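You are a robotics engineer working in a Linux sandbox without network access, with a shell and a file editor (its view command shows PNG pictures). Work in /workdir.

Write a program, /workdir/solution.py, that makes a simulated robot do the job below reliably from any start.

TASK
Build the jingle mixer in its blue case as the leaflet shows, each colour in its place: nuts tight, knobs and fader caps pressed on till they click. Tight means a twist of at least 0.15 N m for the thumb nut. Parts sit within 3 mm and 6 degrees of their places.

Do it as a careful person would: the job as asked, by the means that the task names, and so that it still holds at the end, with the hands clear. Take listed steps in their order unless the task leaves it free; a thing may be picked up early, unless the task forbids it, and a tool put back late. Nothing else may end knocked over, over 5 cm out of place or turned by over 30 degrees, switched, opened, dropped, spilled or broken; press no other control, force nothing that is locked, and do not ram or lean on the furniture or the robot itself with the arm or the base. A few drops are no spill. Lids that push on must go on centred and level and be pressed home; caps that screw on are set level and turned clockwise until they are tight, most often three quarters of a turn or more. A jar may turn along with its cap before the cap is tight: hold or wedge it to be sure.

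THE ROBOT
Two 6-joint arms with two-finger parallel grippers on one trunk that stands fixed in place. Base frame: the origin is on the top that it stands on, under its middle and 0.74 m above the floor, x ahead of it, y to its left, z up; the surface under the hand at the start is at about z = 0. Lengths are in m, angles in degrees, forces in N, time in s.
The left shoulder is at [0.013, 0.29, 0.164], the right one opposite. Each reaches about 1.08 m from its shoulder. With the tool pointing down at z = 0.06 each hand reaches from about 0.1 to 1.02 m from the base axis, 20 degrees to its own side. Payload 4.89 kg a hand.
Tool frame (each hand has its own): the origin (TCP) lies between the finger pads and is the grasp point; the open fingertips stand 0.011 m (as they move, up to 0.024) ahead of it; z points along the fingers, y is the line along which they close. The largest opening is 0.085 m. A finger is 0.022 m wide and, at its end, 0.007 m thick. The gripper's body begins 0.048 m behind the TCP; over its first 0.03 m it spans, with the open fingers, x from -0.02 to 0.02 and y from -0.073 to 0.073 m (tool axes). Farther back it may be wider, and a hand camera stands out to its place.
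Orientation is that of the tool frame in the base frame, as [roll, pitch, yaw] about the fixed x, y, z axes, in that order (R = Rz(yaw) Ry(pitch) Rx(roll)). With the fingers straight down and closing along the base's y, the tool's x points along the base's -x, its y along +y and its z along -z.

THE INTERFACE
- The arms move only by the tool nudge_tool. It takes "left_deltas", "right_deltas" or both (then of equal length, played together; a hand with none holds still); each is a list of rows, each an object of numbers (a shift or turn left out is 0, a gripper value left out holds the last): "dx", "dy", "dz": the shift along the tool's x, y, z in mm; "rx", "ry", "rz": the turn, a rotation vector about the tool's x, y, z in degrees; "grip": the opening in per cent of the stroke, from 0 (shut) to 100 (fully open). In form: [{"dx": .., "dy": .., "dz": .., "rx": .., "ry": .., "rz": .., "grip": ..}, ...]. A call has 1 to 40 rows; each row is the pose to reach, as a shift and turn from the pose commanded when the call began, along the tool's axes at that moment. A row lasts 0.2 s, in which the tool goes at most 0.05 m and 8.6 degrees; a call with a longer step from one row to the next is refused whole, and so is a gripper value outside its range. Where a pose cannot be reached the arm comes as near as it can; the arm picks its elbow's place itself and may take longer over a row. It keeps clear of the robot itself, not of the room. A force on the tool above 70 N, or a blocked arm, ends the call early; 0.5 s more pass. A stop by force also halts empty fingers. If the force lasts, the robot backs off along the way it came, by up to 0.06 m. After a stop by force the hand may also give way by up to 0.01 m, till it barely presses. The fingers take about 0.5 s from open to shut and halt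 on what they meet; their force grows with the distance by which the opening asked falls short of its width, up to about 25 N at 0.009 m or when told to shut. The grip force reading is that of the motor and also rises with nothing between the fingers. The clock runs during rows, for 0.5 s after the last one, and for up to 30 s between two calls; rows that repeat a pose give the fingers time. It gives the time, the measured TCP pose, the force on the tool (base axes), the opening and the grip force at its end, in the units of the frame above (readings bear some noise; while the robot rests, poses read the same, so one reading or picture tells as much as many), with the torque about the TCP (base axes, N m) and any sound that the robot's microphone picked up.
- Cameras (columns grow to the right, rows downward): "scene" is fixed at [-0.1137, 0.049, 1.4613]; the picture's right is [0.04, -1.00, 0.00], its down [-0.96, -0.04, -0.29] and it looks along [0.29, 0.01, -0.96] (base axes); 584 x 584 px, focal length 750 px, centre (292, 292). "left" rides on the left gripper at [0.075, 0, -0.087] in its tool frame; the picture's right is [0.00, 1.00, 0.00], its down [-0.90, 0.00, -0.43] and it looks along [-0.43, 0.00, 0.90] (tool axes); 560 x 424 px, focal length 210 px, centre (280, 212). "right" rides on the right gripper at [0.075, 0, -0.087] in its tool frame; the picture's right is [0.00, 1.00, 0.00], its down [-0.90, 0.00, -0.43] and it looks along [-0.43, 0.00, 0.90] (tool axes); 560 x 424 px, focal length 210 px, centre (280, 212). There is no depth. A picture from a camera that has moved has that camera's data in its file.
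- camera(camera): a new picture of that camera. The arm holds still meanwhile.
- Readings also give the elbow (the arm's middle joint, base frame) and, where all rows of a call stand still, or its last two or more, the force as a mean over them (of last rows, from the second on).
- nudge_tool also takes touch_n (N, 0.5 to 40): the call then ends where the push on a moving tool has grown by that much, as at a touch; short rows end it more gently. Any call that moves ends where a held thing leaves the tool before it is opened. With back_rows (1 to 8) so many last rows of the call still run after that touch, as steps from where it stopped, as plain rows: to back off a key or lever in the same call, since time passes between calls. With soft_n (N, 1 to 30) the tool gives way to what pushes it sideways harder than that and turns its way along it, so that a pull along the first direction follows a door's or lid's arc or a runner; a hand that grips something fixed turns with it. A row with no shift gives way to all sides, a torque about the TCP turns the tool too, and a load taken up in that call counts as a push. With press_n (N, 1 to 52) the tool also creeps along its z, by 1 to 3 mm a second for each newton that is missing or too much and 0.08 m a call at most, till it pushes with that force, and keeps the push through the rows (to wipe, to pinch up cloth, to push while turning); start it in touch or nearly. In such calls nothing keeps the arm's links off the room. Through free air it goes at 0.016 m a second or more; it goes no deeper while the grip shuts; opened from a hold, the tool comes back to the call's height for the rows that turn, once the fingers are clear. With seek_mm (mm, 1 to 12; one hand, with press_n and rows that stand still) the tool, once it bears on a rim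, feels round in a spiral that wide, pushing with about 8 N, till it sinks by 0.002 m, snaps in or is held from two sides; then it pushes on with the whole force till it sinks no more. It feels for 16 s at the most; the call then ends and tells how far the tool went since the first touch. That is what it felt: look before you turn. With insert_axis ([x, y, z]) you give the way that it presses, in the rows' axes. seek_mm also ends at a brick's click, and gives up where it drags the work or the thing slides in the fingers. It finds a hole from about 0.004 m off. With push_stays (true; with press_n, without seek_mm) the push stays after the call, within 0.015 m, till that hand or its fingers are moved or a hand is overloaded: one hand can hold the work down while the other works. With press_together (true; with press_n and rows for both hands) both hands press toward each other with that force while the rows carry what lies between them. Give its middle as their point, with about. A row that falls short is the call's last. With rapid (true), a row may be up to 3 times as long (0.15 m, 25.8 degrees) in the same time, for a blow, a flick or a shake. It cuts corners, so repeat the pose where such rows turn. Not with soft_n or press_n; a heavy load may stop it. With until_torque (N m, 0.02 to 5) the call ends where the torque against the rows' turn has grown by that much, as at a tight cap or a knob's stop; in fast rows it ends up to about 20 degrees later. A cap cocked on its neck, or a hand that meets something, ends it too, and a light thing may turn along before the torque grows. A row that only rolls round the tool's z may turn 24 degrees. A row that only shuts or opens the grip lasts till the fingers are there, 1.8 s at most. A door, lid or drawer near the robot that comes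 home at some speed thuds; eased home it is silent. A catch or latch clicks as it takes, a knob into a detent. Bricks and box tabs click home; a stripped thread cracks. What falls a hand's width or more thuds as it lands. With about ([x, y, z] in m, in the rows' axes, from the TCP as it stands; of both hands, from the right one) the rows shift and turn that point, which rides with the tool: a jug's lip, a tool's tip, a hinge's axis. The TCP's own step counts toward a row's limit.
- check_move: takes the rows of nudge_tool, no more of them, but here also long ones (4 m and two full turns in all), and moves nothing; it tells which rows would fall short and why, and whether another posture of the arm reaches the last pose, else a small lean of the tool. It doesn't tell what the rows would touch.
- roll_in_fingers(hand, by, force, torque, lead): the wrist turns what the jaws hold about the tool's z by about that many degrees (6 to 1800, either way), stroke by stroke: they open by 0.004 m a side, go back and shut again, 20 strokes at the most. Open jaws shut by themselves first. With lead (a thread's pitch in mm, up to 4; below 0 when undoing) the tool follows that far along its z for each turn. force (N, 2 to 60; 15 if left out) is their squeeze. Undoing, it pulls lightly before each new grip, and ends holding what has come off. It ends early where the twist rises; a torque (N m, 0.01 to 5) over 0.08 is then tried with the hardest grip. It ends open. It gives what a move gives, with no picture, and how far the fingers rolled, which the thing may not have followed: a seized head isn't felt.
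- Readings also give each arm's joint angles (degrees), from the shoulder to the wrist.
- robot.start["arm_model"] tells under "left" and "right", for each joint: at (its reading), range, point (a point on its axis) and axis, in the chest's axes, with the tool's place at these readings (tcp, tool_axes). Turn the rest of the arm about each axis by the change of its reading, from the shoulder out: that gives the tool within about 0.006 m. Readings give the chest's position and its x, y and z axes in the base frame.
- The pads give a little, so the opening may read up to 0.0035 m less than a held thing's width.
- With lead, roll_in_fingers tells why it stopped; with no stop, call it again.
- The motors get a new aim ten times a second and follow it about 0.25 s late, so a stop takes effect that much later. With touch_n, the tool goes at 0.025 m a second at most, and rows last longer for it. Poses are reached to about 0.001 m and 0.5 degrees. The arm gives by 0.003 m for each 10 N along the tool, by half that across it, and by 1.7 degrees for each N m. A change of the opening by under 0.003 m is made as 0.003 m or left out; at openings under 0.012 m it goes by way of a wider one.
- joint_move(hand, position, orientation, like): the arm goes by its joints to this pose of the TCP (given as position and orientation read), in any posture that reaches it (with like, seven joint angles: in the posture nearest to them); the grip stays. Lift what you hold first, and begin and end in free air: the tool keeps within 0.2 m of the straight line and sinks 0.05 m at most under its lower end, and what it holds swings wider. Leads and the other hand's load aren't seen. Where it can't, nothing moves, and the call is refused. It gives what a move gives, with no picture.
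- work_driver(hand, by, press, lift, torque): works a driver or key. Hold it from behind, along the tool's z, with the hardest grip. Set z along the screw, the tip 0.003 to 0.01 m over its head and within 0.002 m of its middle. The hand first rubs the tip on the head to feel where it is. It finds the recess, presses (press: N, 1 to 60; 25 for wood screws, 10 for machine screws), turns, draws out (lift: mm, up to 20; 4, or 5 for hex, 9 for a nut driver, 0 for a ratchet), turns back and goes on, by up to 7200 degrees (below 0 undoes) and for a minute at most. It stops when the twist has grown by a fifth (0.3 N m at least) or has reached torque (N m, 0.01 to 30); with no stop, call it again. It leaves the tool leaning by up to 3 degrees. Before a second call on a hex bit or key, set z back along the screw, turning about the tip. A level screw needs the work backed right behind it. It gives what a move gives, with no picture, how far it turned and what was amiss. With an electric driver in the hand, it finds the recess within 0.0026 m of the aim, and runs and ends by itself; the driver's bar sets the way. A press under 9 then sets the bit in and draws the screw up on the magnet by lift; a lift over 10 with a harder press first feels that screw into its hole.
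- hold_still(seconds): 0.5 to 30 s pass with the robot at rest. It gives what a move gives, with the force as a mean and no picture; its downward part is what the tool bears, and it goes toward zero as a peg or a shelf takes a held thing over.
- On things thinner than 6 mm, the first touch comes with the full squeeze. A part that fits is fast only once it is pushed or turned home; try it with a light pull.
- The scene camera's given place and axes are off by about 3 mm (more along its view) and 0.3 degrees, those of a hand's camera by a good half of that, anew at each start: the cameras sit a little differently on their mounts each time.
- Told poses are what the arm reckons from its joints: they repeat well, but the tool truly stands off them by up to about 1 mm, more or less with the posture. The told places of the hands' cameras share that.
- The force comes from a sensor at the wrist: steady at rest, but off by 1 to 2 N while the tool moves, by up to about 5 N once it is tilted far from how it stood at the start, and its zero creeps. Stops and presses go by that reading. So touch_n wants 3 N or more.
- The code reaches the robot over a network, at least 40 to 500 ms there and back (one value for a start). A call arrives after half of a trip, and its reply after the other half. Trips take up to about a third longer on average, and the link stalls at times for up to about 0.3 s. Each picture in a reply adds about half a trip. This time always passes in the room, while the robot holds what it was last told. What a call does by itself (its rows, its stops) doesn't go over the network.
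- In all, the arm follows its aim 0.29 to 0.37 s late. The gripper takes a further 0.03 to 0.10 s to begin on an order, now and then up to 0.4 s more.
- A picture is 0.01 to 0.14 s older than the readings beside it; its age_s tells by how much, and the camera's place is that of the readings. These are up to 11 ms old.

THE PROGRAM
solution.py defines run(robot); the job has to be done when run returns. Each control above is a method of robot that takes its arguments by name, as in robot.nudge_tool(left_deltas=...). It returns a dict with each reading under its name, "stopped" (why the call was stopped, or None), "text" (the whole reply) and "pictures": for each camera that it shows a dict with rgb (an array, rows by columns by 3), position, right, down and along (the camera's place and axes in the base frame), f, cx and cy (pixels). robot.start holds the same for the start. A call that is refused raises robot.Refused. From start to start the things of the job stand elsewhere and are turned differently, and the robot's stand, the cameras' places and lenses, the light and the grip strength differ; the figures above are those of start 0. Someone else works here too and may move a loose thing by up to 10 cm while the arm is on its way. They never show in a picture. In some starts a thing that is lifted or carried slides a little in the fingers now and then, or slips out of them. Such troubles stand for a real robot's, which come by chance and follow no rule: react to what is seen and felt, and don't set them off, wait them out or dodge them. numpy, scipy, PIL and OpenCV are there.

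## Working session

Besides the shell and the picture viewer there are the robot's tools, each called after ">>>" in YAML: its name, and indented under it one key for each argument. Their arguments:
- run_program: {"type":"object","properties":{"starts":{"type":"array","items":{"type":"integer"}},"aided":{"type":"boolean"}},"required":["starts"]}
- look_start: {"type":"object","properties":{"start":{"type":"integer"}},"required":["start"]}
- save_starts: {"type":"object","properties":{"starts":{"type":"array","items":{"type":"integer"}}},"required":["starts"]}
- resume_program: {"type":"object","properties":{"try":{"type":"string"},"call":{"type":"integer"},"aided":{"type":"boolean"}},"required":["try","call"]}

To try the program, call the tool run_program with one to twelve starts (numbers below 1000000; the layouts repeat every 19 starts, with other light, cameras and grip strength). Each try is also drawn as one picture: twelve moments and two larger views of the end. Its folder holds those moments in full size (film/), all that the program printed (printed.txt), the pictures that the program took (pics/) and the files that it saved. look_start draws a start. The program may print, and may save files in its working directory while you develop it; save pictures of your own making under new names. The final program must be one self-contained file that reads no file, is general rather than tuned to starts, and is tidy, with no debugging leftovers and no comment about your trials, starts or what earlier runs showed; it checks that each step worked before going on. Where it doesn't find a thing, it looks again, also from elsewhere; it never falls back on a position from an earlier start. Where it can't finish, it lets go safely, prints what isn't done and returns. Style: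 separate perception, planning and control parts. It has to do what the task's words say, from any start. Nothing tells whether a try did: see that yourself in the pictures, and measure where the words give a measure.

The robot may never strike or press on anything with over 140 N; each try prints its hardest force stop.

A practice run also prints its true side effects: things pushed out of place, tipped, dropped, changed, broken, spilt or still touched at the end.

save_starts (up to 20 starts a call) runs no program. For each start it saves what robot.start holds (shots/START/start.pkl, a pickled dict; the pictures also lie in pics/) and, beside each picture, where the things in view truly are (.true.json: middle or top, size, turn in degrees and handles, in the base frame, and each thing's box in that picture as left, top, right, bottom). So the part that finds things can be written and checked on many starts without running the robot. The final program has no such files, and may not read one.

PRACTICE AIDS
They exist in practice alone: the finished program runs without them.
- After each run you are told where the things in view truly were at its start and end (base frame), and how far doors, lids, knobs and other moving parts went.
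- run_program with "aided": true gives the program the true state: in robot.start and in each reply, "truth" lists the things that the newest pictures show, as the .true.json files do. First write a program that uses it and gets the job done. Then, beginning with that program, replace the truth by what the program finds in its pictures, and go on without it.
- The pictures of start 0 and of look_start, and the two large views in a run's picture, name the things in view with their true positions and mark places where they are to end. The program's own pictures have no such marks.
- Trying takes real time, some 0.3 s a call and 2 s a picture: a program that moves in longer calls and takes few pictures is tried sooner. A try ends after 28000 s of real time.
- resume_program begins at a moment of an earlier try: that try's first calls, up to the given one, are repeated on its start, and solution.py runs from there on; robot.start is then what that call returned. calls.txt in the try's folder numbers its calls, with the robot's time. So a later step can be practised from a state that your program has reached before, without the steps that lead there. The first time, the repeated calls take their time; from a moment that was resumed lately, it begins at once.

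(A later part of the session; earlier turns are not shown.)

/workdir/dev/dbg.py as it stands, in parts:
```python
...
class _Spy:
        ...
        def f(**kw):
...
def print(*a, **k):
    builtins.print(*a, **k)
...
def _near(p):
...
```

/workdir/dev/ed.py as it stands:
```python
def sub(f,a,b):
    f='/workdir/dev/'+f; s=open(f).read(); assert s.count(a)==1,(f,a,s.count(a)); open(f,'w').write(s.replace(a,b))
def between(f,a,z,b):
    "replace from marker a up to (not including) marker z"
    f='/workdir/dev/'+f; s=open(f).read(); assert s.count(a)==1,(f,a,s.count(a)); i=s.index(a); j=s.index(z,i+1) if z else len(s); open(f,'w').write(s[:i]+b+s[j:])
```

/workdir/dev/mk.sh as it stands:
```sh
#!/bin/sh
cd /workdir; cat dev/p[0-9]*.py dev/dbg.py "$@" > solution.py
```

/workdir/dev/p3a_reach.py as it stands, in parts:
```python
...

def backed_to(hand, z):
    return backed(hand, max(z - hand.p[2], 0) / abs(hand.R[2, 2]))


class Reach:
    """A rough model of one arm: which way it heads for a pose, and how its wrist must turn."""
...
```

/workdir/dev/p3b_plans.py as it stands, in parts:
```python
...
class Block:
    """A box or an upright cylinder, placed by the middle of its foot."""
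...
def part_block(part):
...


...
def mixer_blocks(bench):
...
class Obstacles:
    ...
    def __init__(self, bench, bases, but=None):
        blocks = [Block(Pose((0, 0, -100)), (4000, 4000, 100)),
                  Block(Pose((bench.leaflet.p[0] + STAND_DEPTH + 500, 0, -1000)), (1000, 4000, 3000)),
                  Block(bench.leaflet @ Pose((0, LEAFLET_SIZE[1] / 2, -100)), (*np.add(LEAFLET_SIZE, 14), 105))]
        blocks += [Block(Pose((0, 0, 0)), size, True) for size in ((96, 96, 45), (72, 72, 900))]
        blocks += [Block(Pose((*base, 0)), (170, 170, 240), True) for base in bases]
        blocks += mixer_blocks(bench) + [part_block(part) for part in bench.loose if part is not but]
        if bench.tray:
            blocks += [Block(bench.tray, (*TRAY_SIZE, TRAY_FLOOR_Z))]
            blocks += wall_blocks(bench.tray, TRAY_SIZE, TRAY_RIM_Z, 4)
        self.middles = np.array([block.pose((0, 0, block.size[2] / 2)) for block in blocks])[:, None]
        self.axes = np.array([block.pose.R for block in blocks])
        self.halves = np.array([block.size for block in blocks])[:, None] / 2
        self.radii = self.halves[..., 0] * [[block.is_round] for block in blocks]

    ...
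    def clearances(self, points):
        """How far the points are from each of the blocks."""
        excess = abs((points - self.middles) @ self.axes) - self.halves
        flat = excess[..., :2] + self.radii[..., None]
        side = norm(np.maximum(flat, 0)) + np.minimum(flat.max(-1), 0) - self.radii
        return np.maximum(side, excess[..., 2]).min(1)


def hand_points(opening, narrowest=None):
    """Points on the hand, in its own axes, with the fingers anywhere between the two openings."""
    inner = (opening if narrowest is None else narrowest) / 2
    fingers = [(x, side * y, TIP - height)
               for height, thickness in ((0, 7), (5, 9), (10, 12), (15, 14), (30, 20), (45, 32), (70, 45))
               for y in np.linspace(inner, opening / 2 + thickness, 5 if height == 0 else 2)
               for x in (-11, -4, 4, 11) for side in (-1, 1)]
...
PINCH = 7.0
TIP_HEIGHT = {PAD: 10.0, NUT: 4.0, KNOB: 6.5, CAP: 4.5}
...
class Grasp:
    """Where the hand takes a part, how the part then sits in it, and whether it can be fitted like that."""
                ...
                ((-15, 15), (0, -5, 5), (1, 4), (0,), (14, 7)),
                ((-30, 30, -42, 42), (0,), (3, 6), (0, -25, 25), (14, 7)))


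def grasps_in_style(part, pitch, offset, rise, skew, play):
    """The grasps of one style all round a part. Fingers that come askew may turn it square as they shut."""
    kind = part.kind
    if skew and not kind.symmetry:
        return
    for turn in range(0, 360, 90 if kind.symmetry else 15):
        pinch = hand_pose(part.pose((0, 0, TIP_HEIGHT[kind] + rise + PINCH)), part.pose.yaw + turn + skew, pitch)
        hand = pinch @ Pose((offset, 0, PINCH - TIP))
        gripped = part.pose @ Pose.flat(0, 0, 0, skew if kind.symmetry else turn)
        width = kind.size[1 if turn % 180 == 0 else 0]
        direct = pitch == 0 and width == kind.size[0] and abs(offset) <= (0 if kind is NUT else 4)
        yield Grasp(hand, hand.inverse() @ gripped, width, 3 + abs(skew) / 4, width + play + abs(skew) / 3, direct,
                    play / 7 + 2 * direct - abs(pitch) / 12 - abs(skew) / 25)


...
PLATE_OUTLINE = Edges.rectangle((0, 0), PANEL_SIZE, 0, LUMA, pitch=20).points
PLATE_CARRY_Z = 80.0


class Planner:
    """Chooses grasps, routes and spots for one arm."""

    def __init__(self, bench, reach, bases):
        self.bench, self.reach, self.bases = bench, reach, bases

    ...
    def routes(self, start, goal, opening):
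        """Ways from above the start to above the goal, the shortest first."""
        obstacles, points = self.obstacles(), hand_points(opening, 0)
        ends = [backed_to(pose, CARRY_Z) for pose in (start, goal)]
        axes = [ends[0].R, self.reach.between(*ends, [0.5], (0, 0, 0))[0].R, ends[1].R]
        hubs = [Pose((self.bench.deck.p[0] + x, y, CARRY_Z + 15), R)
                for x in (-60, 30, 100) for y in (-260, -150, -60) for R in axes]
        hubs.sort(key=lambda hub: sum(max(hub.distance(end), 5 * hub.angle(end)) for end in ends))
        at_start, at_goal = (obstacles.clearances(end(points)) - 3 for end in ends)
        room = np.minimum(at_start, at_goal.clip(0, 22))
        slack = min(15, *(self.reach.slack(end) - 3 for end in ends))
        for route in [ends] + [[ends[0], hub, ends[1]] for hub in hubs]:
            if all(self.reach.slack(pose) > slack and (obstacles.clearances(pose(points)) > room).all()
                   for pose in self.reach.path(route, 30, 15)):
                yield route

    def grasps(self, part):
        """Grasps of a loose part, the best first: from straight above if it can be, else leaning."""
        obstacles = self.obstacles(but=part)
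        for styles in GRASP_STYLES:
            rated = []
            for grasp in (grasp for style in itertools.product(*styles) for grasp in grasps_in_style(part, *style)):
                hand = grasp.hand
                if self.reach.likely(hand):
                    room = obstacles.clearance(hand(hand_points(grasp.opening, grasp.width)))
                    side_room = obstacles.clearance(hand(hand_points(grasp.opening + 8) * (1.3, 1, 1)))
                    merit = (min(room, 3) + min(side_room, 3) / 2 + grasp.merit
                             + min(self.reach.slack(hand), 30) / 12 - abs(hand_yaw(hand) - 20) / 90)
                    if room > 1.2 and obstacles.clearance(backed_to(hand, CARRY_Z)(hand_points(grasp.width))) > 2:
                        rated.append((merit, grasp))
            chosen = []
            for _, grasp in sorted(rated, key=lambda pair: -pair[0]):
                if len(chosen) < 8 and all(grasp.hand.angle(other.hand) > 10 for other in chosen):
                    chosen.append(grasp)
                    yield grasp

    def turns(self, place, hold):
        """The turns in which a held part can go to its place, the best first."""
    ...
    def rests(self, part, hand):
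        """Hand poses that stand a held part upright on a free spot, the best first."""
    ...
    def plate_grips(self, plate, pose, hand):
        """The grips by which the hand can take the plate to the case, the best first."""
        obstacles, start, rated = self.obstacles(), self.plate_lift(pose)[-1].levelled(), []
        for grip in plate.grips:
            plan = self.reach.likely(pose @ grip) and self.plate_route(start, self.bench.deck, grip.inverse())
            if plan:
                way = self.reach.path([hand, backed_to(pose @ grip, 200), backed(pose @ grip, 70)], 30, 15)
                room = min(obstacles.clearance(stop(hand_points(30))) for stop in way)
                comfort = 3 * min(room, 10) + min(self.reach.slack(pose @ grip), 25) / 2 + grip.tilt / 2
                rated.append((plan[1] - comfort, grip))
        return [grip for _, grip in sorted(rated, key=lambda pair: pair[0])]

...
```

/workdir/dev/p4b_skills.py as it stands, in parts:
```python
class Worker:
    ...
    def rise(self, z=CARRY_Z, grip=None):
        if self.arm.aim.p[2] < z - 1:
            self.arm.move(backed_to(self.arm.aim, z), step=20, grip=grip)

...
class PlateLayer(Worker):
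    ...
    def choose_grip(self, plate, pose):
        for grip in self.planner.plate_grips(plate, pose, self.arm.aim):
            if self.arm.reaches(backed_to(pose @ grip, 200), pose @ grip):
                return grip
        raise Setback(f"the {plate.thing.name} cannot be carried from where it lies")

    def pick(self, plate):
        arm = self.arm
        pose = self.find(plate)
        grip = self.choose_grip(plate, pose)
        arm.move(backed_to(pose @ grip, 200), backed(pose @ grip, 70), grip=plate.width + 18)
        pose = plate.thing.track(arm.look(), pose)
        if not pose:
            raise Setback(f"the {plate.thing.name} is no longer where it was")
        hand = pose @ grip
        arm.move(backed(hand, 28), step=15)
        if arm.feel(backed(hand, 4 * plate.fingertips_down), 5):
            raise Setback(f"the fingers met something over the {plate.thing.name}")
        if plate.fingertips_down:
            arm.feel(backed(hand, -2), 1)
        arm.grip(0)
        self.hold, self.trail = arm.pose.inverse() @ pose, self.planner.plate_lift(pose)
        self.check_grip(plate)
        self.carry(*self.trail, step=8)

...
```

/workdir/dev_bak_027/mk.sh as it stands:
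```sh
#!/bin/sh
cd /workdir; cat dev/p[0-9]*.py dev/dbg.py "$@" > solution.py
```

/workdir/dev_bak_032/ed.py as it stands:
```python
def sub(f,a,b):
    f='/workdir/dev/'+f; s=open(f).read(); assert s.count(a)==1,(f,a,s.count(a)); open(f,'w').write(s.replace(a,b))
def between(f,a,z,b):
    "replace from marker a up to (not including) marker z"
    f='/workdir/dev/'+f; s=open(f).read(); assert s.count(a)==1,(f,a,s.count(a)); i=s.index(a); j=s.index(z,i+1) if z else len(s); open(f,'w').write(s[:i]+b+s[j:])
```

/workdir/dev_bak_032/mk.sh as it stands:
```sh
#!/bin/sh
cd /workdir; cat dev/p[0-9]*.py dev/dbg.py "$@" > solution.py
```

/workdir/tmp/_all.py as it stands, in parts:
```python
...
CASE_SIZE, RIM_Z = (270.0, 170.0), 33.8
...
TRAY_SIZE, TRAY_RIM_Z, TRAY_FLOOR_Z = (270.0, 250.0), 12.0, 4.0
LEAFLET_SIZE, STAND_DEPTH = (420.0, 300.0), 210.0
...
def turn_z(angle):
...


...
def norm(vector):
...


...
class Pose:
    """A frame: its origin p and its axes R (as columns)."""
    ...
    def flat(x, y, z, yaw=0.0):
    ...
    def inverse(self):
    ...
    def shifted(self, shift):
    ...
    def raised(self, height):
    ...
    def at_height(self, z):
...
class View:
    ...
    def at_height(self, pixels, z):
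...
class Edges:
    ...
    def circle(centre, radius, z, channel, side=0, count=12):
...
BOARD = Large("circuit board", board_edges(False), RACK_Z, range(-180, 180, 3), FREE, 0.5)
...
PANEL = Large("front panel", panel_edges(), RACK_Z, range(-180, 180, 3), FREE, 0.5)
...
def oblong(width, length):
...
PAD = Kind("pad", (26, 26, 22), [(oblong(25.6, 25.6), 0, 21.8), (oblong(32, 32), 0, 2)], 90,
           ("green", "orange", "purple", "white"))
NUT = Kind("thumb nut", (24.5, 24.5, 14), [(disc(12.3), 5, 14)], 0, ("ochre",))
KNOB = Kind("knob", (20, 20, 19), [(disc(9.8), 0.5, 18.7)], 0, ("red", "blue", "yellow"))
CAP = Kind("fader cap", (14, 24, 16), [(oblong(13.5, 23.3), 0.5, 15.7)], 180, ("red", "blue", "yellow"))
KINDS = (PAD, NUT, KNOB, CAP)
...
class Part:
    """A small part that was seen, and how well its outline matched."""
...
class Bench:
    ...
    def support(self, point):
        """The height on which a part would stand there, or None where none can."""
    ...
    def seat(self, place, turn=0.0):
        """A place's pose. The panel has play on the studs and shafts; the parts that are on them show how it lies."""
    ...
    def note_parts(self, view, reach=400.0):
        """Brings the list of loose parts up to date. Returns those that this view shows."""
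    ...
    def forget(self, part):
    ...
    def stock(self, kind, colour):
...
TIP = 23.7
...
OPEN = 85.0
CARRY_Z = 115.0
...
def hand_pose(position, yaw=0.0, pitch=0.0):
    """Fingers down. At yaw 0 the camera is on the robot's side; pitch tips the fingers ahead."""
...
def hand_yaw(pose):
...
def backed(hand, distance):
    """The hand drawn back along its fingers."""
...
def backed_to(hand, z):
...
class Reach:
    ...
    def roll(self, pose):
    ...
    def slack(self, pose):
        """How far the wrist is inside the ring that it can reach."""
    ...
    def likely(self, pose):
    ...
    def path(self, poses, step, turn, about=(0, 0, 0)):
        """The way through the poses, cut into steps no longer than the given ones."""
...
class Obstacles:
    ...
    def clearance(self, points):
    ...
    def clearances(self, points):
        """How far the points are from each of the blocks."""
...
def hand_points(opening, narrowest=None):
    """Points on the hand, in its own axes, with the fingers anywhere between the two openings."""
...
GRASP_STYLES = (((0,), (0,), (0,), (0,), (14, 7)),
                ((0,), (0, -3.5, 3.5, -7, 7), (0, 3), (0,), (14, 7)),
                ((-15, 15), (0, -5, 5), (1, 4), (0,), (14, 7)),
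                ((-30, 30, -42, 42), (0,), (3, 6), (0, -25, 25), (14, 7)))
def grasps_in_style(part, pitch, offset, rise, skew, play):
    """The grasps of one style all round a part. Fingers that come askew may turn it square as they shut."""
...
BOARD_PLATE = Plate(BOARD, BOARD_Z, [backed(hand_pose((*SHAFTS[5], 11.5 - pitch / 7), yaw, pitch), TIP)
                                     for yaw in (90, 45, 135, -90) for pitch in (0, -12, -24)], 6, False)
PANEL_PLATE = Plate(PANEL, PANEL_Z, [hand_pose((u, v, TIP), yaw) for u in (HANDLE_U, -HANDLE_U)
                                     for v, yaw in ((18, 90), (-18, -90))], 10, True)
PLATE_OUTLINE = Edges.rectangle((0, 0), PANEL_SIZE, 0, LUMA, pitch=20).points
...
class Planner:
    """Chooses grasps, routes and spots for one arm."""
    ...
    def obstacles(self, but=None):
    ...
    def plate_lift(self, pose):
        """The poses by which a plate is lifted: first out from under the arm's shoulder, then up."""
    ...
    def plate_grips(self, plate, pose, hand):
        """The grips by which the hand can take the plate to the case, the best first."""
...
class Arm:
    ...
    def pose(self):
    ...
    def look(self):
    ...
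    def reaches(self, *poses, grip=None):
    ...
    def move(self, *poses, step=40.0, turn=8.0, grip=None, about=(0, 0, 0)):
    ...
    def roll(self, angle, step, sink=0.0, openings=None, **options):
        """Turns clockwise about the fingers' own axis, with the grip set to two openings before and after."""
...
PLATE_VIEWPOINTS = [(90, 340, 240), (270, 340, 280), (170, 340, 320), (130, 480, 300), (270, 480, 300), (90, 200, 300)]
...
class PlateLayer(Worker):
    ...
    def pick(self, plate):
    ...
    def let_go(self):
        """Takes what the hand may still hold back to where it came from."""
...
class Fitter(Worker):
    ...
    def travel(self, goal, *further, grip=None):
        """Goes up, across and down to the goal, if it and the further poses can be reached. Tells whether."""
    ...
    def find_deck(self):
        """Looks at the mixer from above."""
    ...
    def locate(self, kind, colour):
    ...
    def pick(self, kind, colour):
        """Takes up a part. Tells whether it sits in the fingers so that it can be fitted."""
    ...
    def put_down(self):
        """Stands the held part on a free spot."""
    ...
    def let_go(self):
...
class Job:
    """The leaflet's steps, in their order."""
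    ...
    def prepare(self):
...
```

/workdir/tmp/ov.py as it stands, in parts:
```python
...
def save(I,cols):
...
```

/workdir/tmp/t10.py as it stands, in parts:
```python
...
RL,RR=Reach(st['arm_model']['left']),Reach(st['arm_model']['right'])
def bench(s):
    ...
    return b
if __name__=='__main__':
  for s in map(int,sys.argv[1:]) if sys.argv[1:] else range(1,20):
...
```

View /workdir/tmp/a.png

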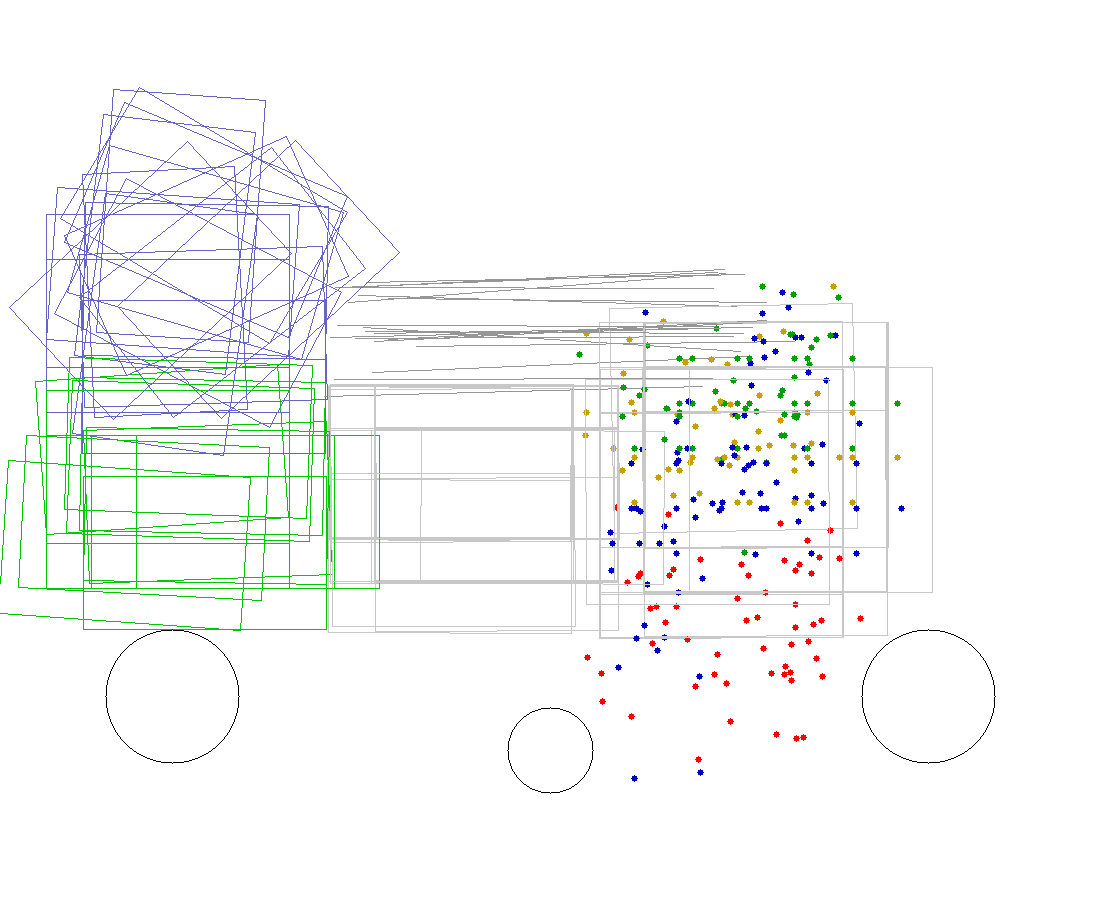

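```bash
cd /workdir; cat > tmp/t42.py <<'EOF'
from t10 import *
from multiprocessing import Pool
def one(s):
    rng=np.random.default_rng(s); b=bench(1+s%19); 
    new=np.array([rng.choice([220,270,320]),rng.choice([10,60,110]),0.]); d=new-b.deck.p
    b.deck=b.deck.shifted(d); b.tray=b.tray.shifted(d); b.leaflet=b.leaflet.shifted(d); b.loose=[]
    pl=Planner(b,RL,[RL.base,RR.base]); wall=b.deck.p[0]+440; out=[]
    for k,plate in enumerate((BOARD_PLATE,PANEL_PLATE)):
        if k==0 and s%4: continue
        while 1:
            P=Pose.flat(*(b.deck.p[:2]+((rng.uniform(190,290),rng.uniform(298,340)) if k else (rng.uniform(-8,40),rng.uniform(310,365)))),18.5,rng.uniform(-180,180) if k else rng.uniform(-95,-85))
            if P(PLATE_OUTLINE)[:,0].max()<wall-10: break
        hand=hand_pose(b.deck.p+PLATE_VIEWPOINTS[k])
        G=pl.plate_grips(plate,P,hand)
        if not G: out.append(f'NONE {plate.thing.name} {(P.p-new).round()} {P.yaw:.0f}'); continue
        g=G[0]
        way=RL.path([hand,backed_to(P@g,200),backed(P@g,70)],30,15)
        gap=wall-max(p(hand_points(30))[:,0].max() for p in way); other=min(np.delete(pl.obstacles().clearances(p(hand_points(30))),1).min() for p in way)
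        if gap<15 or other<5: out.append(f'gap {gap:.0f} {other:.0f} n{len(G)} {plate.thing.name} {(P.p-new).round()} {P.yaw:.0f}')
    return s,new,(b.leaflet.p-new).round(),out
with Pool(2) as p:
    for r in p.map(one,range(400)):
        if r[-1]: print(*r)
EOF
time PYTHONPATH=$PYTHONPATH:/workdir/tmp python tmp/t42.py
```

```text
176 [220. 110.   0.] [211. -72.   4.] ['gap 32 -11 n1 front panel [272. 313.  18.] 115']
279 [270.  10.   0.] [181. -69.   4.] ['gap 115 5 n3 front panel [275. 302.  18.] -116']
333 [220. 110.   0.] [204. -65.   4.] ['NONE front panel [273. 321.  18.] 110']
363 [220. 110.   0.] [180. -56.   4.] ['NONE front panel [262. 321.  18.] 113']
real	2m4.649s
user	3m36.872s
sys	0m28.584s
```

```bash
cd /workdir; cat > tmp/t43.py <<'EOF'
from t10 import *
for s,off,yaw in ((333,(273,321),110),(176,(272,313),115)):
    b=bench(1+s%19); new=np.array([220,110,0.]); d=new-b.deck.p
    b.deck=b.deck.shifted(d); b.tray=b.tray.shifted(d); b.leaflet=b.leaflet.shifted(d); b.loose=[]
    pl=Planner(b,RL,[RL.base,RR.base]); P=Pose.flat(*(new[:2]+off),18.5,yaw); start=pl.plate_lift(P)[-1]; goal=b.deck; O=pl.obstacles()
    print('start clear',O.clearances(P(PLATE_OUTLINE))[:3].round(),O.clearances(start(PLATE_OUTLINE))[:3].round())
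    for i,g in enumerate(PANEL_PLATE.grips):
        print(i,round(RL.roll(P@g)),round(RL.slack(P@g)))
        if not RL.likely(P@g): continue
        hold=g.inverse(); points=np.vstack([hand_points(30, 0), hold(PLATE_OUTLINE)])
        spots = [(b.deck.p[0] + x, y, start.p[2]) for y in (450, 550, 650) for x in (140, 200)]
        for skew,spot in itertools.product((35,),[None,*spots[:4]]):
            beside = Pose.flat(max(goal.p[0], 320), goal.p[1] + 290, start.p[2], goal.yaw + skew)
            stops = [Pose(spot, start.R), Pose(spot, beside.R)] if spot else []
            route = [pose @ g for pose in (start, *stops, beside, goal.at_height(start.p[2]))]
            path = route[:1] + RL.path(route, 30, 10, hold.p); rolls=[RL.roll(p) for p in path]
            room = np.minimum(O.clearances(route[0](points)) - 2, 15); c=np.min([O.clearances(p(points)) for p in path],0)
            print('  ',skew,spot and np.round(spot),round(min(rolls)),round(max(rolls)),round(min(RL.slack(p) for p in path)),[(k,round(c[k]),round(room[k])) for k in np.nonzero(c<=room)[0].tolist()])
EOF
PYTHONPATH=$PYTHONPATH:/workdir/tmp python tmp/t43.py
```

```text
start clear [18. 16. 12.] [80. 16. 12.]
0 163 148
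   35 None 30 163 135 [(2, 4, 10), (5, 15, 15)]
   35 [360. 450.  80.] 23 163 56 [(5, 15, 15)]
   35 [420. 450.  80.] 25 163 110 [(5, 15, 15)]
   35 [360. 550.  80.] 8 163 117 [(5, 15, 15)]
   35 [420. 550.  80.] 12 163 135 [(5, 15, 15)]
1 -16 184
   35 None -146 -16 116 [(2, 4, 10), (5, 15, 15)]
   35 [360. 450.  80.] -154 -16 92 [(5, 15, 15)]
   35 [420. 450.  80.] -153 -16 116 [(5, 15, 15)]
   35 [360. 550.  80.] -171 -16 115 [(5, 15, 15)]
   35 [420. 550.  80.] -167 -16 116 [(5, 15, 15)]
2 -163 224
3 15 254
   35 None -161 149 -32 [(1, 6, 14), (5, 10, 15)]
   35 [360. 450.  80.] -161 154 -32 [(5, 10, 15)]
   35 [420. 450.  80.] -161 166 -32 [(5, 10, 15)]
   35 [360. 550.  80.] -161 149 -32 [(5, 10, 15)]
   35 [420. 550.  80.] -161 154 -32 [(5, 10, 15)]
start clear [18. 16.  9.] [80. 16.  9.]
0 169 134
1 -10 170
   35 None -146 -10 116 [(2, 3, 7), (5, 14, 15)]
   35 [360. 450.  80.] -154 -10 82 [(5, 14, 15)]
   35 [420. 450.  80.] -153 -10 116 [(5, 14, 15)]
   35 [360. 550.  80.] -170 -10 115 [(5, 14, 15)]
   35 [420. 550.  80.] -167 -10 116 [(5, 14, 15)]
2 -158 234
   35 None -158 17 -27 [(1, 7, 12), (5, 11, 15)]
   35 [360. 450.  80.] -164 17 -27 [(5, 11, 15)]
   35 [420. 450.  80.] -162 17 -27 [(5, 11, 15)]
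   35 [360. 550.  80.] -158 179 -27 [(1, -6, 12), (5, 11, 15)]
   35 [420. 550.  80.] -177 17 -27 [(5, 11, 15)]
3 21 263
   35 None -160 149 -33 [(1, 9, 14), (5, 10, 15)]
   35 [360. 450.  80.] -160 154 -33 [(5, 10, 15)]
   35 [420. 450.  80.] -160 166 -33 [(5, 10, 15)]
   35 [360. 550.  80.] -160 149 -33 [(5, 10, 15)]
   35 [420. 550.  80.] -160 155 -33 [(5, 10, 15)]
```

```bash
cd /workdir/dev; cat > e_.py <<'EOF'
from ed import *
sub('p3b_plans.py','(route[0](points)) - 2, 15)','(route[0](points)) - 2, 12)')
sub('p3b_plans.py','[hand, backed_to(pose @ grip, 200), backed(pose @ grip, 70)]','[hand, *plate_approach(pose @ grip)]')
sub('p3b_plans.py','''PLATE_CARRY_Z = 80.0

''','''PLATE_CARRY_Z = 80.0


def plate_approach(hand):
    """The hand turns high up, and comes straight down to where it looks at the plate once more."""
    return [backed(hand, 70).at_height(250), backed(hand, 70)]

''')
sub('p4b_skills.py','self.arm.reaches(backed_to(pose @ grip, 200), pose @ grip)','self.arm.reaches(*plate_approach(pose @ grip), pose @ grip)')
sub('p4b_skills.py','arm.move(backed_to(pose @ grip, 200), backed(pose @ grip, 70), grip','arm.move(*plate_approach(pose @ grip), grip')
EOF
python e_.py; cd ..; dev/mk.sh; PYTHONPATH=$PYTHONPATH:/workdir/tmp python tmp/t42.py
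cat > tmp/t44.py <<'EOF'
from t10 import *
from multiprocessing import Pool
def scatter(s):
    rng=np.random.default_rng(s); b=bench(1+s%19)
    new=np.array([rng.choice([220,270,320]),rng.choice([10,60,60,110,110]),0.]); d=new-b.deck.p
    b.deck=b.deck.shifted(d); b.tray=b.tray.shifted(d); b.leaflet=b.leaflet.shifted(d)
    old=b.loose; b.loose=[]; pr=Planner(b,RR,[RL.base,RR.base])
    for p in old:
        while 1:
            x,y=rng.uniform(-30 if p.kind in (CAP,KNOB) and rng.random()<.6 else new[0]-60,new[0]+200),new[1]+rng.uniform(-415,-145)
            z=b.support((x,y,0))
            if z is None: continue
            q=replace(p,pose=Pose.flat(x,y,z,rng.uniform(-180,180)*bool(p.kind.symmetry)))
            pts=q.pose(np.vstack(q.kind.corners)); pts[:,2]=z+5; c=pr.obstacles().clearances(pts)
            if c[1:-5].min()>14 and c[-4:].min()>0 and c[5:7].min()>25 and c[3:5].min()>30 and (x>0 or y>-200): break
        b.loose.append(q)
    return b,pr
def one(s):
    b,pr=scatter(s); out=[]; hand=hand_pose(b.deck.p+(40,0,150)); n=0
    for place in b.places:
        b.top=BOARD if place.kind is PAD else PANEL
        def get(part):
            for g in pr.grasps(part):
                if next(pr.routes(hand,backed(g.hand,42),45),None): return g
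        for part in b.stock(place.kind,place.colour):
            g=get(part)
            if g: break
        b.forget(part); place.filled=False; note=''
        if not g: out.append(f'NOGRASP {part.kind.name} {part.pose.p.round()} {part.pose.yaw:.0f} r{norm(part.pose.p[:2]-RR.base):.0f} n{len(list(pr.grasps(part)))}'); continue
        where=part.pose.p.round()
        for k in range(2):
          if not g.direct:
            n+=1
            rest=next((r for r in pr.rests(replace(part,pose=g.hold),g.hand) if next(pr.routes(g.hand,r.raised(35),g.width),None)),None)
            if not rest: note+='NOREST'; break
            part=replace(part,pose=rest@g.hold); hand=rest; g=get(part)
            if not g: note+='NOREGRASP'; break
            if not g.direct: note+='again'
        if g and g.direct:
            for turn in pr.turns(place,g.hold):
                hand=b.seat(place,turn)@g.hold.inverse()
                if next(pr.routes(g.hand,hand.raised(25),g.width),None): break
            else: note+='NOROUTE'
        place.filled=True
        if note: out.append(f'{part.kind.name}{where} {note}')
    return s,b.deck.p[:2],n,out
if __name__=='__main__':
  with Pool(2) as p:
    for r in p.imap(one,range(int(sys.argv[1]),int(sys.argv[2]))):
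        if r[-1]: print(*r,flush=True)
EOF
time PYTHONPATH=$PYTHONPATH:/workdir/tmp timeout 420 python tmp/t44.py 0 80
```

```text
279 [270.  10.   0.] [181. -69.   4.] ['gap 115 5 n3 front panel [275. 302.  18.] -116']
14 [220. 110.] 5 ['NOGRASP fader cap [ 386. -253.    0.] -36 r367 n0']
36 [270.  10.] 7 ['NOGRASP fader cap [ 170. -188.    0.] -15 r256 n0']
58 [270.  60.] 6 ['NOGRASP thumb nut [ 405. -122.    4.] 0 r455 n0']
62 [270. 110.] 1 ['NOGRASP fader cap [ 163. -263.    0.] 48 r188 n0']
real	3m12.996s
user	6m9.507s
sys	0m10.419s
```

```bash
cd /workdir; cat > tmp/t45.py <<'EOF'
from t44 import *
I=[]
for s,xy in eval(sys.argv[1]):
    b,pr=scatter(s); b.top=PANEL; part=min(b.loose,key=lambda p:norm(p.pose.p[:2]-xy))
    b.loose=[p for p in b.loose if KINDS.index(p.kind)>=KINDS.index(part.kind)]
    im=np.full((400,400,3),255,np.uint8); f=lambda p:(int(200-(p[1]-xy[1])*2.5),int(200-(p[0]-xy[0])*2.5))
    poly=lambda P,c:cv2.polylines(im,[np.array([f(q) for q in P])],True,c)
    for p in b.loose: o=p.kind.prisms[0][0]; poly(p.pose(np.c_[o,np.zeros(len(o))]),(0,0,255) if p is part else (200,0,0))
    for fr,size in ((b.tray,TRAY_SIZE),(b.tray,np.subtract(TRAY_SIZE,8)),(b.deck,CASE_SIZE)): poly(fr(np.c_[oblong(*size),np.zeros(4)]),(0,0,0))
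    poly(b.leaflet([(-210,0,0),(210,0,0),(210,300,0),(-210,300,0)]),(0,150,0)); cv2.circle(im,f(RR.base),int(75*2.5),(0,0,0)); I.append(im)
    O=pr.obstacles(but=part); best=[]
    for styles in GRASP_STYLES:
        for style in itertools.product(*styles):
            for g in grasps_in_style(part,*style):
                best.append((round(O.clearance(g.hand(hand_points(g.opening,g.width))),1),round(O.clearance(backed_to(g.hand,CARRY_Z)(hand_points(g.width))),1),round(RR.slack(g.hand)),round(RR.roll(g.hand)),style,round(hand_yaw(g.hand)),g.width))
    print(s,sorted([x for x in best if x[2]>0 and abs(x[3])<163],reverse=True)[:2],'\n   any',sorted([x for x in best if x[0]>1.2],key=lambda x:-x[2])[:2])
save(I,4)
EOF
PYTHONPATH=$PYTHONPATH:/workdir/tmp python tmp/t45.py "[(14,(386,-253)),(36,(170,-188)),(58,(405,-122)),(62,(163,-263))]" | sed 's/np.float64//g'
```

```text
14 [((1.4), (-14.4), 226, -12, (-30, 0, 6, 25, 14), -11, 24), ((1.4), (-14.4), 226, -12, (-30, 0, 6, 25, 7), -11, 24)] 
   any [((1.4), (-14.4), 226, -12, (-30, 0, 6, 25, 14), -11, 24), ((1.4), (-14.4), 226, -12, (-30, 0, 6, 25, 7), -11, 24)]
36 [((-0.4), (54.0), 4, 117, (-15, 0, 4, 0, 14), 165, 24), ((-0.4), (54.0), 4, 117, (-15, 0, 4, 0, 7), 165, 24)] 
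   any []
58 [((0.9), (61.6), 79, 30, (30, 0, 6, 0, 7), 45, 24.5), ((0.9), (61.6), 79, -150, (-30, 0, 6, 0, 7), -135, 24.5)] 
   any []
62 [((3.0), (-7.0), 25, 72, (-42, 0, 6, 0, 7), 138, 14), ((3.0), (-7.0), 25, -108, (42, 0, 6, 0, 7), -42, 14)] 
   any [((3.0), (-7.0), 25, 72, (-42, 0, 6, 0, 7), 138, 14), ((3.0), (-7.0), 25, -108, (42, 0, 6, 0, 7), -42, 14)]
```

View /workdir/tmp/a.png

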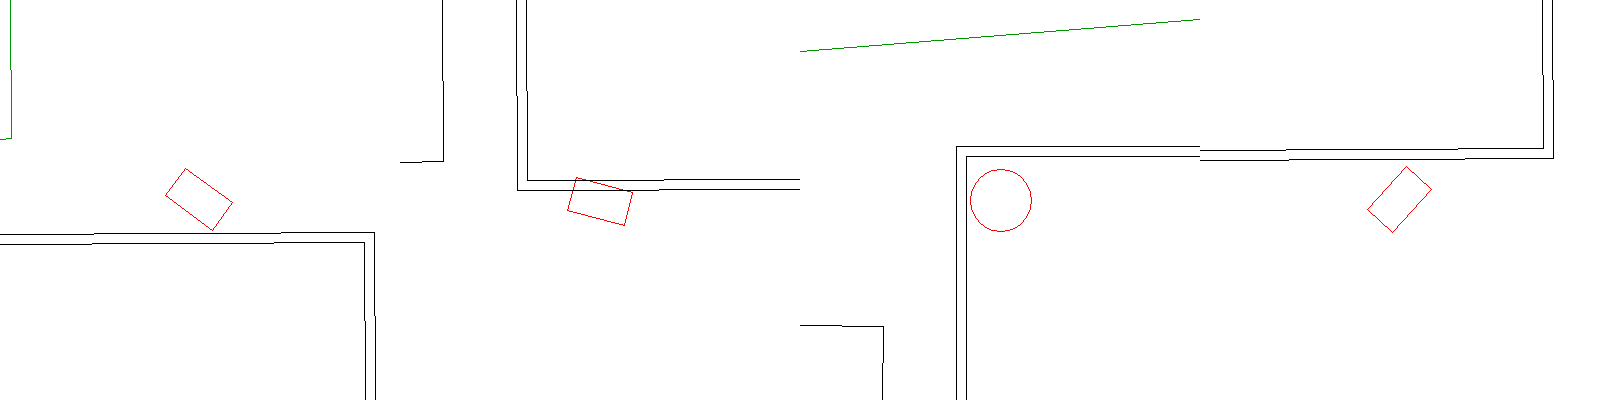

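```bash
cd /workdir/dev; grep -n "backed_to\|rise(" p*.py; cat > e_.py <<'EOF'
from ed import *
sub('p3a_reach.py','''def backed_to(hand, z):
    return backed(hand, max(z - hand.p[2], 0) / abs(hand.R[2, 2]))


''','')
sub('p3b_plans.py','''        return np.maximum(side, excess[..., 2]).min(1)

''','''        return np.maximum(side, excess[..., 2]).min(1)

    def above(self, hand, z=CARRY_Z):
        """The hand lifted to this height: back along its fingers if there is room, else straight up."""
        rise = max(z - hand.p[2], 0)
        drawn_back = backed(hand, rise / abs(hand.R[2, 2]))
        return drawn_back if self.clearance(drawn_back(hand_points(45))) > 5 else hand.raised(rise)

''')
sub('p3b_plans.py','[backed_to(pose, CARRY_Z) for pose in (start, goal)]','[obstacles.above(start), obstacles.above(goal)]')
sub('p3b_plans.py',' and obstacles.clearance(backed_to(hand, CARRY_Z)(hand_points(grasp.width))) > 2:',':')
sub('p3b_plans.py','''(0, -25, 25), (14, 7)))
''','''(0, -25, 25), (14, 7)),
                ((0, -8, 8), (0, -5, 5), (5.5, 7, 9), (0,), (10,)))
''')
sub('p3b_plans.py','''    if skew and not kind.symmetry:
''','''    if (skew and not kind.symmetry) or TIP_HEIGHT[kind] + rise > kind.height - 2:
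''')
sub('p3b_plans.py','direct = pitch == 0 and width','direct = pitch == 0 and rise <= 3 and width')
sub('p3b_plans.py','- abs(pitch) / 12 - abs(skew) / 25)','- abs(pitch) / 12 - abs(skew) / 25 - max(rise - 6, 0))')
sub('p4b_skills.py','self.arm.move(backed_to(self.arm.aim, z), step=20, grip=grip)','self.arm.move(self.planner.obstacles().above(self.arm.aim, z), step=20, grip=grip)')
sub('p3b_plans.py','''        blocks = [Block(Pose((0, 0, -100)), (4000, 4000, 100)),
                  Block(Pose((bench.leaflet.p[0] + STAND_DEPTH + 500, 0, -1000)), (1000, 4000, 3000)),
                  Block(bench.leaflet @ Pose((0, LEAFLET_SIZE[1] / 2, -100)), (*np.add(LEAFLET_SIZE, 14), 105))]
        blocks += [Block(Pose((0, 0, 0)), size, True) for size in ((96, 96, 45), (72, 72, 900))]
        blocks += [Block(Pose((*base, 0)), (170, 170, 240), True) for base in bases]
        blocks += mixer_blocks(bench) + [part_block(part) for part in bench.loose if part is not but]
''','''        blocks = [Block(Pose((0, 0, -100)), (4000, 4000, 100))]
        if bench.leaflet:
            blocks += [Block(Pose((bench.leaflet.p[0] + STAND_DEPTH + 500, 0, -1000)), (1000, 4000, 3000)),
                       Block(bench.leaflet @ Pose((0, LEAFLET_SIZE[1] / 2, -100)), (*np.add(LEAFLET_SIZE, 14), 105))]
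        blocks += [Block(Pose((0, 0, 0)), size, True) for size in ((96, 96, 45), (72, 72, 900))]
        blocks += [Block(Pose((*base, 0)), (170, 170, 240), True) for base in bases]
        if bench.deck:
            blocks += mixer_blocks(bench) + [part_block(part) for part in bench.loose if part is not but]
''')
EOF
python e_.py; cd ..; dev/mk.sh; sed -i 's/pts=q.pose(np.vstack(q.kind.corners)); pts\[:,2\]=z+5;/C=np.vstack(q.kind.corners); pts=q.pose(np.vstack([C*k for k in (1,.8,.6,.4,.2)])); pts[:,2]=z+5;/' tmp/t44.py; time PYTHONPATH=$PYTHONPATH:/workdir/tmp timeout 560 python tmp/t44.py 0 200
```

```text
p3a_reach.py:28:def backed_to(hand, z):
p3b_plans.py:150:        ends = [backed_to(pose, CARRY_Z) for pose in (start, goal)]
p3b_plans.py:175:                    if room > 1.2 and obstacles.clearance(backed_to(hand, CARRY_Z)(hand_points(grasp.width))) > 2:
p4b_skills.py:9:    def rise(self, z=CARRY_Z, grip=None):
p4b_skills.py:11:            self.arm.move(backed_to(self.arm.aim, z), step=20, grip=grip)
p4b_skills.py:59:        self.rise(150)
p4b_skills.py:143:        self.rise(130)
p4b_skills.py:172:        self.rise(130)
p4b_skills.py:203:        self.rise()
p4b_skills.py:303:        self.rise()
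p4b_skills.py:362:            self.rise(grip=45)
p5_job.py:37:            worker.rise(345)
p5_job.py:82:        for action in (self.fitter.let_go, self.layer.let_go, lambda: self.fitter.rise(200)):
71 [320.  60.] 2 ['NOGRASP fader cap [ 212. -273.    0.] 165 r211 n0']
real	7m14.719s
user	13m55.071s
sys	0m26.422s
```

```bash
cd /workdir; cat > dev/x_reach.py <<'EOF'

def run(robot):
    job = Job(robot); job.prepare(); f = job.fitter; arm = f.arm; b = job.bench
    f.find_deck(); b.top = PANEL; b.loose = []
    rng = np.random.default_rng(1); n = 0; good = []
    while n < 110:
        x, y = rng.uniform(-30, b.deck.p[0]-60), b.deck.p[1] + rng.uniform(-420, -140)
        z = b.support((x, y, 0)); kind = CAP if rng.random() < .8 else KNOB
        q = Part(kind, 'red', Pose.flat(x, y, z, rng.uniform(-180, 180)*(kind is CAP)))
        C = np.vstack(kind.corners); pts = q.pose(np.vstack([C*k for k in (1, .8, .6, .4, .2)])); pts[:, 2] = z+5; c = f.planner.obstacles().clearances(pts)
        if not (c[1:-5].min() > 14 and c[-4:].min() > 0): continue
        n += 1; k = 0; ok = False
        for g in f.planner.grasps(q):
            k += 1; grip = max(g.opening, 45); goal = backed(g.hand, 42)
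            if any(arm.reaches(*r, goal, g.hand, grip=grip) for r in itertools.islice(f.planner.routes(arm.aim, goal, grip), 3)): ok = True; break
        if not ok or k > 3: print('OK ' if ok else 'BAD', kind.name, q.pose.p.round(), round(q.pose.yaw), 'r', round(norm(q.pose.p[:2]-arm.reach.base)), 'tried', k)
EOF
dev/mk.sh dev/x_reach.py
```

```text
(no output)
```

>>> run_program:
  starts: [101,104]
  aided: true

```text
start 101: the program ran to its end; ended at 72 s after 184 calls; force stops 0; side effects: none; picture: runs/036_start101/film.png
truly, at the start (base frame, m): circuit board middle [0.219, 0.383, 0.032], turned -90.0 degrees; front panel middle [0.414, 0.385, 0.029], turned -90.0 degrees; green jingle pad middle [0.35, -0.26, 0.015], turned 148.0 degrees; orange jingle pad middle [0.335, -0.144, 0.015], turned -90.0 degrees; purple jingle pad middle [0.335, -0.336, 0.015], turned -90.0 degrees; white jingle pad middle [0.335, -0.208, 0.015], turned -90.0 degrees; thumb nut middle [0.285, -0.166, 0.011], turned -91.0 degrees; thumb nut middle [0.275, -0.208, 0.011], turned -90.0 degrees; thumb nut middle [0.275, -0.272, 0.011], turned -90.0 degrees; thumb nut middle [0.275, -0.336, 0.011], turned -90.0 degrees; red knob middle [0.218, -0.14, 0.014], turned -90.0 degrees; red knob middle [0.218, -0.29, 0.014], turned -90.0 degrees; blue knob middle [0.387, -0.154, 0.01], turned -137.0 degrees; blue knob middle [-0.025, -0.167, 0.01], turned 130.0 degrees; yellow knob middle [0.411, -0.307, 0.01], turned 100.0 degrees; yellow knob middle [0.218, -0.34, 0.014], turned -90.0 degrees
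truly, at the end (base frame, m): circuit board middle [0.219, 0.383, 0.032], turned -90.0 degrees; front panel middle [0.414, 0.385, 0.029], turned -90.0 degrees; green jingle pad middle [0.35, -0.26, 0.015], turned 148.0 degrees; orange jingle pad middle [0.335, -0.144, 0.015], turned -90.0 degrees; purple jingle pad middle [0.335, -0.336, 0.015], turned -90.0 degrees; white jingle pad middle [0.335, -0.208, 0.015], turned -90.0 degrees; thumb nut middle [0.285, -0.166, 0.011], turned -91.0 degrees; thumb nut middle [0.275, -0.208, 0.011], turned -90.0 degrees; thumb nut middle [0.275, -0.272, 0.011], turned -90.0 degrees; thumb nut middle [0.275, -0.336, 0.011], turned -90.0 degrees; red knob middle [0.218, -0.14, 0.014], turned -90.0 degrees; red knob middle [0.218, -0.29, 0.014], turned -90.0 degrees; blue knob middle [0.387, -0.154, 0.01], turned -137.0 degrees; yellow knob middle [0.411, -0.307, 0.01], turned 100.0 degrees; yellow knob middle [0.218, -0.34, 0.014], turned -90.0 degrees; mixer case middle [0.22, 0.06, 0.023], turned -90.0 degrees
BAD fader cap [ 113. -282.    0.] 173 r 148 tried 0
BAD fader cap [ 112. -236.    0.] 146 r 191 tried 0
BAD fader cap [ 105. -300.    0.] 15 r 129 tried 3
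BAD fader cap [ 142. -333.    4.] -16 r 119 tried 2

start 104: the program ran to its end; ended at 71 s after 169 calls; force stops 0; side effects: none; picture: runs/036_start104/film.png
truly, at the start (base frame, m): circuit board middle [0.265, 0.375, 0.032], turned -90.0 degrees; front panel middle [0.549, 0.382, 0.027], turned 114.0 degrees; green jingle pad middle [0.385, -0.272, 0.015], turned -90.0 degrees; orange jingle pad middle [0.447, -0.29, 0.011], turned 71.0 degrees; purple jingle pad middle [0.385, -0.336, 0.015], turned -90.0 degrees; white jingle pad middle [0.379, -0.217, 0.015], turned 0.0 degrees; thumb nut middle [0.316, -0.22, 0.011], turned -146.0 degrees; thumb nut middle [0.373, -0.142, 0.011], turned -22.0 degrees; thumb nut middle [0.341, -0.29, 0.011], turned 5.0 degrees; thumb nut middle [0.325, -0.336, 0.011], turned -90.0 degrees; red knob middle [0.436, -0.238, 0.01], turned -13.0 degrees; red knob middle [0.283, -0.29, 0.014], turned 99.0 degrees; blue knob middle [0.268, -0.24, 0.014], turned -90.0 degrees; yellow knob middle [0.268, -0.19, 0.014], turned -90.0 degrees; yellow knob middle [0.268, -0.34, 0.014], turned -90.0 degrees; red fader cap middle [0.196, -0.292, 0.012], turned -59.0 degrees
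truly, at the end (base frame, m): circuit board middle [0.265, 0.375, 0.032], turned -90.0 degrees; front panel middle [0.549, 0.382, 0.027], turned 114.0 degrees; green jingle pad middle [0.385, -0.272, 0.015], turned -90.0 degrees; orange jingle pad middle [0.447, -0.29, 0.011], turned 71.0 degrees; purple jingle pad middle [0.385, -0.336, 0.015], turned -90.0 degrees; white jingle pad middle [0.379, -0.217, 0.015], turned 0.0 degrees; thumb nut middle [0.316, -0.22, 0.011], turned -146.0 degrees; thumb nut middle [0.373, -0.142, 0.011], turned -22.0 degrees; thumb nut middle [0.341, -0.29, 0.011], turned 5.0 degrees; thumb nut middle [0.325, -0.336, 0.011], turned -90.0 degrees; red knob middle [0.436, -0.238, 0.01], turned -13.0 degrees; red knob middle [0.283, -0.29, 0.014], turned 99.0 degrees; blue knob middle [0.268, -0.24, 0.014], turned -90.0 degrees; blue knob middle [0.232, -0.137, 0.014], turned 83.0 degrees; yellow knob middle [0.268, -0.19, 0.014], turned -90.0 degrees; yellow knob middle [0.268, -0.34, 0.014], turned -90.0 degrees
BAD fader cap [ 158. -290.    0.] 167 r 163 tried 1
```

```bash
cd /workdir/dev; cat > e_.py <<'EOF'
from ed import *
between('p3b_plans.py','# From plain to awkward','@dataclass(eq=False)\nclass Plate','''# From plain to awkward: the leans, sideways offsets, extra heights, skews and spare openings to try.
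GRASP_STYLES = (((0,), (0,), (0,), (0,), (14, 7)),
                ((0,), (0, -3.5, 3.5, -7, 7), (0, 3), (0,), (14, 7)),
                ((-15, 15), (0, -5, 5), (1, 4), (0,), (14, 7)),
                ((-30, 30, -42, 42), (0,), (3, 6), (0, -25, 25), (14, 7)),
                ((0, -8, 8), (0, -5, 5), (5.5, 7, 9), (0,), (10,)),
                ((-22, 22, -32, 32, -42, -52), (0, -6, 6, -11, 11), (3, 6, 9, 12), (0, -20, 20, -35, 35), (7,)))


def bite(kind, length, pitch, offset, rise):
    """The area in which a finger bears on a part's side of this length."""
    finger = (oblong(22, 30) + (0, 15 - PINCH)) @ turn_z(pitch)[:2, :2].T + (offset, TIP_HEIGHT[kind] + rise + PINCH)
    side = oblong(length, kind.height) + (0, kind.height / 2)
    return cv2.intersectConvexConvex(np.float32(finger), np.float32(side))[0]


def grasps_in_style(part, pitch, offset, rise, skew, play):
    """The grasps of one style all round a part. Fingers that come askew may turn it square as they shut."""
    kind = part.kind
    for turn in range(0, 360, 90 if kind.symmetry else 15):
        length, width = kind.size[:2] if turn % 180 == 0 else kind.size[1::-1]
        area = bite(kind, length if kind.symmetry else 8, pitch, offset, rise)
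        if area < 18 or (skew and not kind.symmetry):
            continue
        gripped = part.pose @ Pose.flat(0, 0, 0, skew if kind.symmetry else turn)
        yaw = part.pose.yaw + turn + skew
        pinch = part.pose.p + turn_z(yaw) @ (offset, 0, TIP_HEIGHT[kind] + rise + PINCH)
        hand = backed(hand_pose(pinch, yaw, pitch), TIP - PINCH)
        direct = pitch == 0 and rise <= 3 and width == kind.size[0] and abs(offset) <= (0 if kind is NUT else 4)
        spare = abs(skew) * (1 / 3 + abs(offset) / 30)
        merit = play / 7 + 2 * direct + min(area, 80) / 30 - abs(pitch) / 12 - spare / 8
        yield Grasp(hand, hand.inverse() @ gripped, width, 3 + abs(skew) / 4, width + play + spare, direct, merit)


''')
EOF
python e_.py; cd ..; dev/mk.sh; cat > tmp/t46.py <<'EOF'
from t10 import *
h=hand_pose((0,0,0),0,30); print(h([(11,0,7),(-11,0,7),(0,0,-23)]).round(1), ((oblong(22, 30) + (0, 15 - PINCH)) @ turn_z(30)[:2, :2].T).round(1))
for s,L in ((6,[(113,-282,0,173),(112,-236,0,146),(105,-300,0,15),(142,-333,4,-16)]),(9,[(158,-290,0,167)]),(3,[(212,-273,0,165)])):
    b=bench(s); b.loose=[]; b.top=PANEL; pr=Planner(b,RR,[RL.base,RR.base])
    for q in L:
        t=time.time(); P=Part(CAP,'red',Pose.flat(*q)); G=list(pr.grasps(P))
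        print(q,len(G),round(time.time()-t,1),[(round(180-g.hand.tilt),g.width,round(g.opening),round(RR.slack(g.hand)),g.hold((0,0,8)).round()) for g in G[-8:][:3]])
EOF
PYTHONPATH=$PYTHONPATH:/workdir/tmp python tmp/t46.py | sed 's/array//g'
```

```text
[[ -6.    0.  -11.6]
 [ 13.    0.   -0.6]
 [-11.5   0.   19.9]] [[ -2.   25.4]
 [-21.   14.4]
 [ -6.  -11.6]
 [ 13.   -0.6]]
(113, -282, 0, 173) 5 0.8 [(52, 24, 31, 24, ([-14.,   0.,  20.])), (42, 24, 42, 29, ([-13.,   0.,  22.])), (52, 24, 42, 19, ([-4., -0., 27.]))]
(112, -236, 0, 146) 10 1.1 [(42, 24, 43, 43, ([-6.,  0., 24.])), (32, 24, 31, 21, ([ 8.,  0., 30.])), (42, 24, 31, 50, ([-2.,  0., 28.]))]
(105, -300, 0, 15) 13 0.7 [(52, 24, 31, 42, ([-11.,   0.,  18.])), (42, 14, 21, 43, ([-2.,  0., 28.])), (32, 14, 21, 13, ([-6.,  0., 28.]))]
(142, -333, 4, -16) 10 0.6 [(52, 24, 31, 32, ([-10.,   0.,  24.])), (52, 24, 38, 55, ([-10.,   0.,  24.])), (52, 24, 43, 67, ([-10.,   0.,  24.]))]
(158, -290, 0, 167) 9 0.9 [(42, 24, 31, 27, ([-11.,   0.,  20.])), (32, 24, 42, 21, ([-10.,   0.,  22.])), (42, 24, 42, 54, ([-11.,   0.,  20.]))]
(212, -273, 0, 165) 7 1.2 [(22, 24, 42, 39, ([-9., -0., 23.])), (22, 24, 31, 17, ([-14.,   0.,  21.])), (42, 24, 31, 76, ([-15.,   0.,  16.]))]
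```

```bash
cd /workdir; cat > dev/x_bite.py <<'EOF'

_bite = bite; _gis = grasps_in_style
def run(robot):
    global GRASP_STYLES, bite, grasps_in_style
    job = Job(robot); job.prepare(); f = job.fitter; arm = f.arm; b = job.bench
    rng = np.random.default_rng(int(abs(arm.mount[0])*1e4)); ALL = GRASP_STYLES
    for k in range(14):
        kind, colour = [(CAP, 'red'), (CAP, 'blue'), (CAP, 'yellow'), (NUT, 'ochre'), (CAP, 'blue'), (KNOB, 'red'), (CAP, 'yellow')][k % 7]
        try:
            part = f.locate(kind, colour)
            for _ in range(300):
                style = [rng.choice(o).item() for o in ALL[4 if rng.random() < .3 else 5]]
                GRASP_STYLES = ([(v,) for v in style],)
                G = next(f.planner.grasps(part), None)
                if G:
                    area = bite(kind, 38-G.width if kind is CAP else 8, *style[:3])
                    if area < 45: break
            f.pick(kind, colour); w = arm.opening
            f.put_down(); p = b.loose[-1].pose
            f.travel(hand_pose(p.at_height(120).p), grip=OPEN); b.note_parts(arm.look())
            print(kind.name, style, round(area), round(w, 1), 'put', p.p.round(), [(t[1], t[3]) for t in _near(p.p)])
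        except Setback as s:
            print(kind.name, style, round(area), round(arm.opening, 1), s); f.let_go()
EOF
dev/mk.sh dev/x_bite.py
```

```text
(no output)
```

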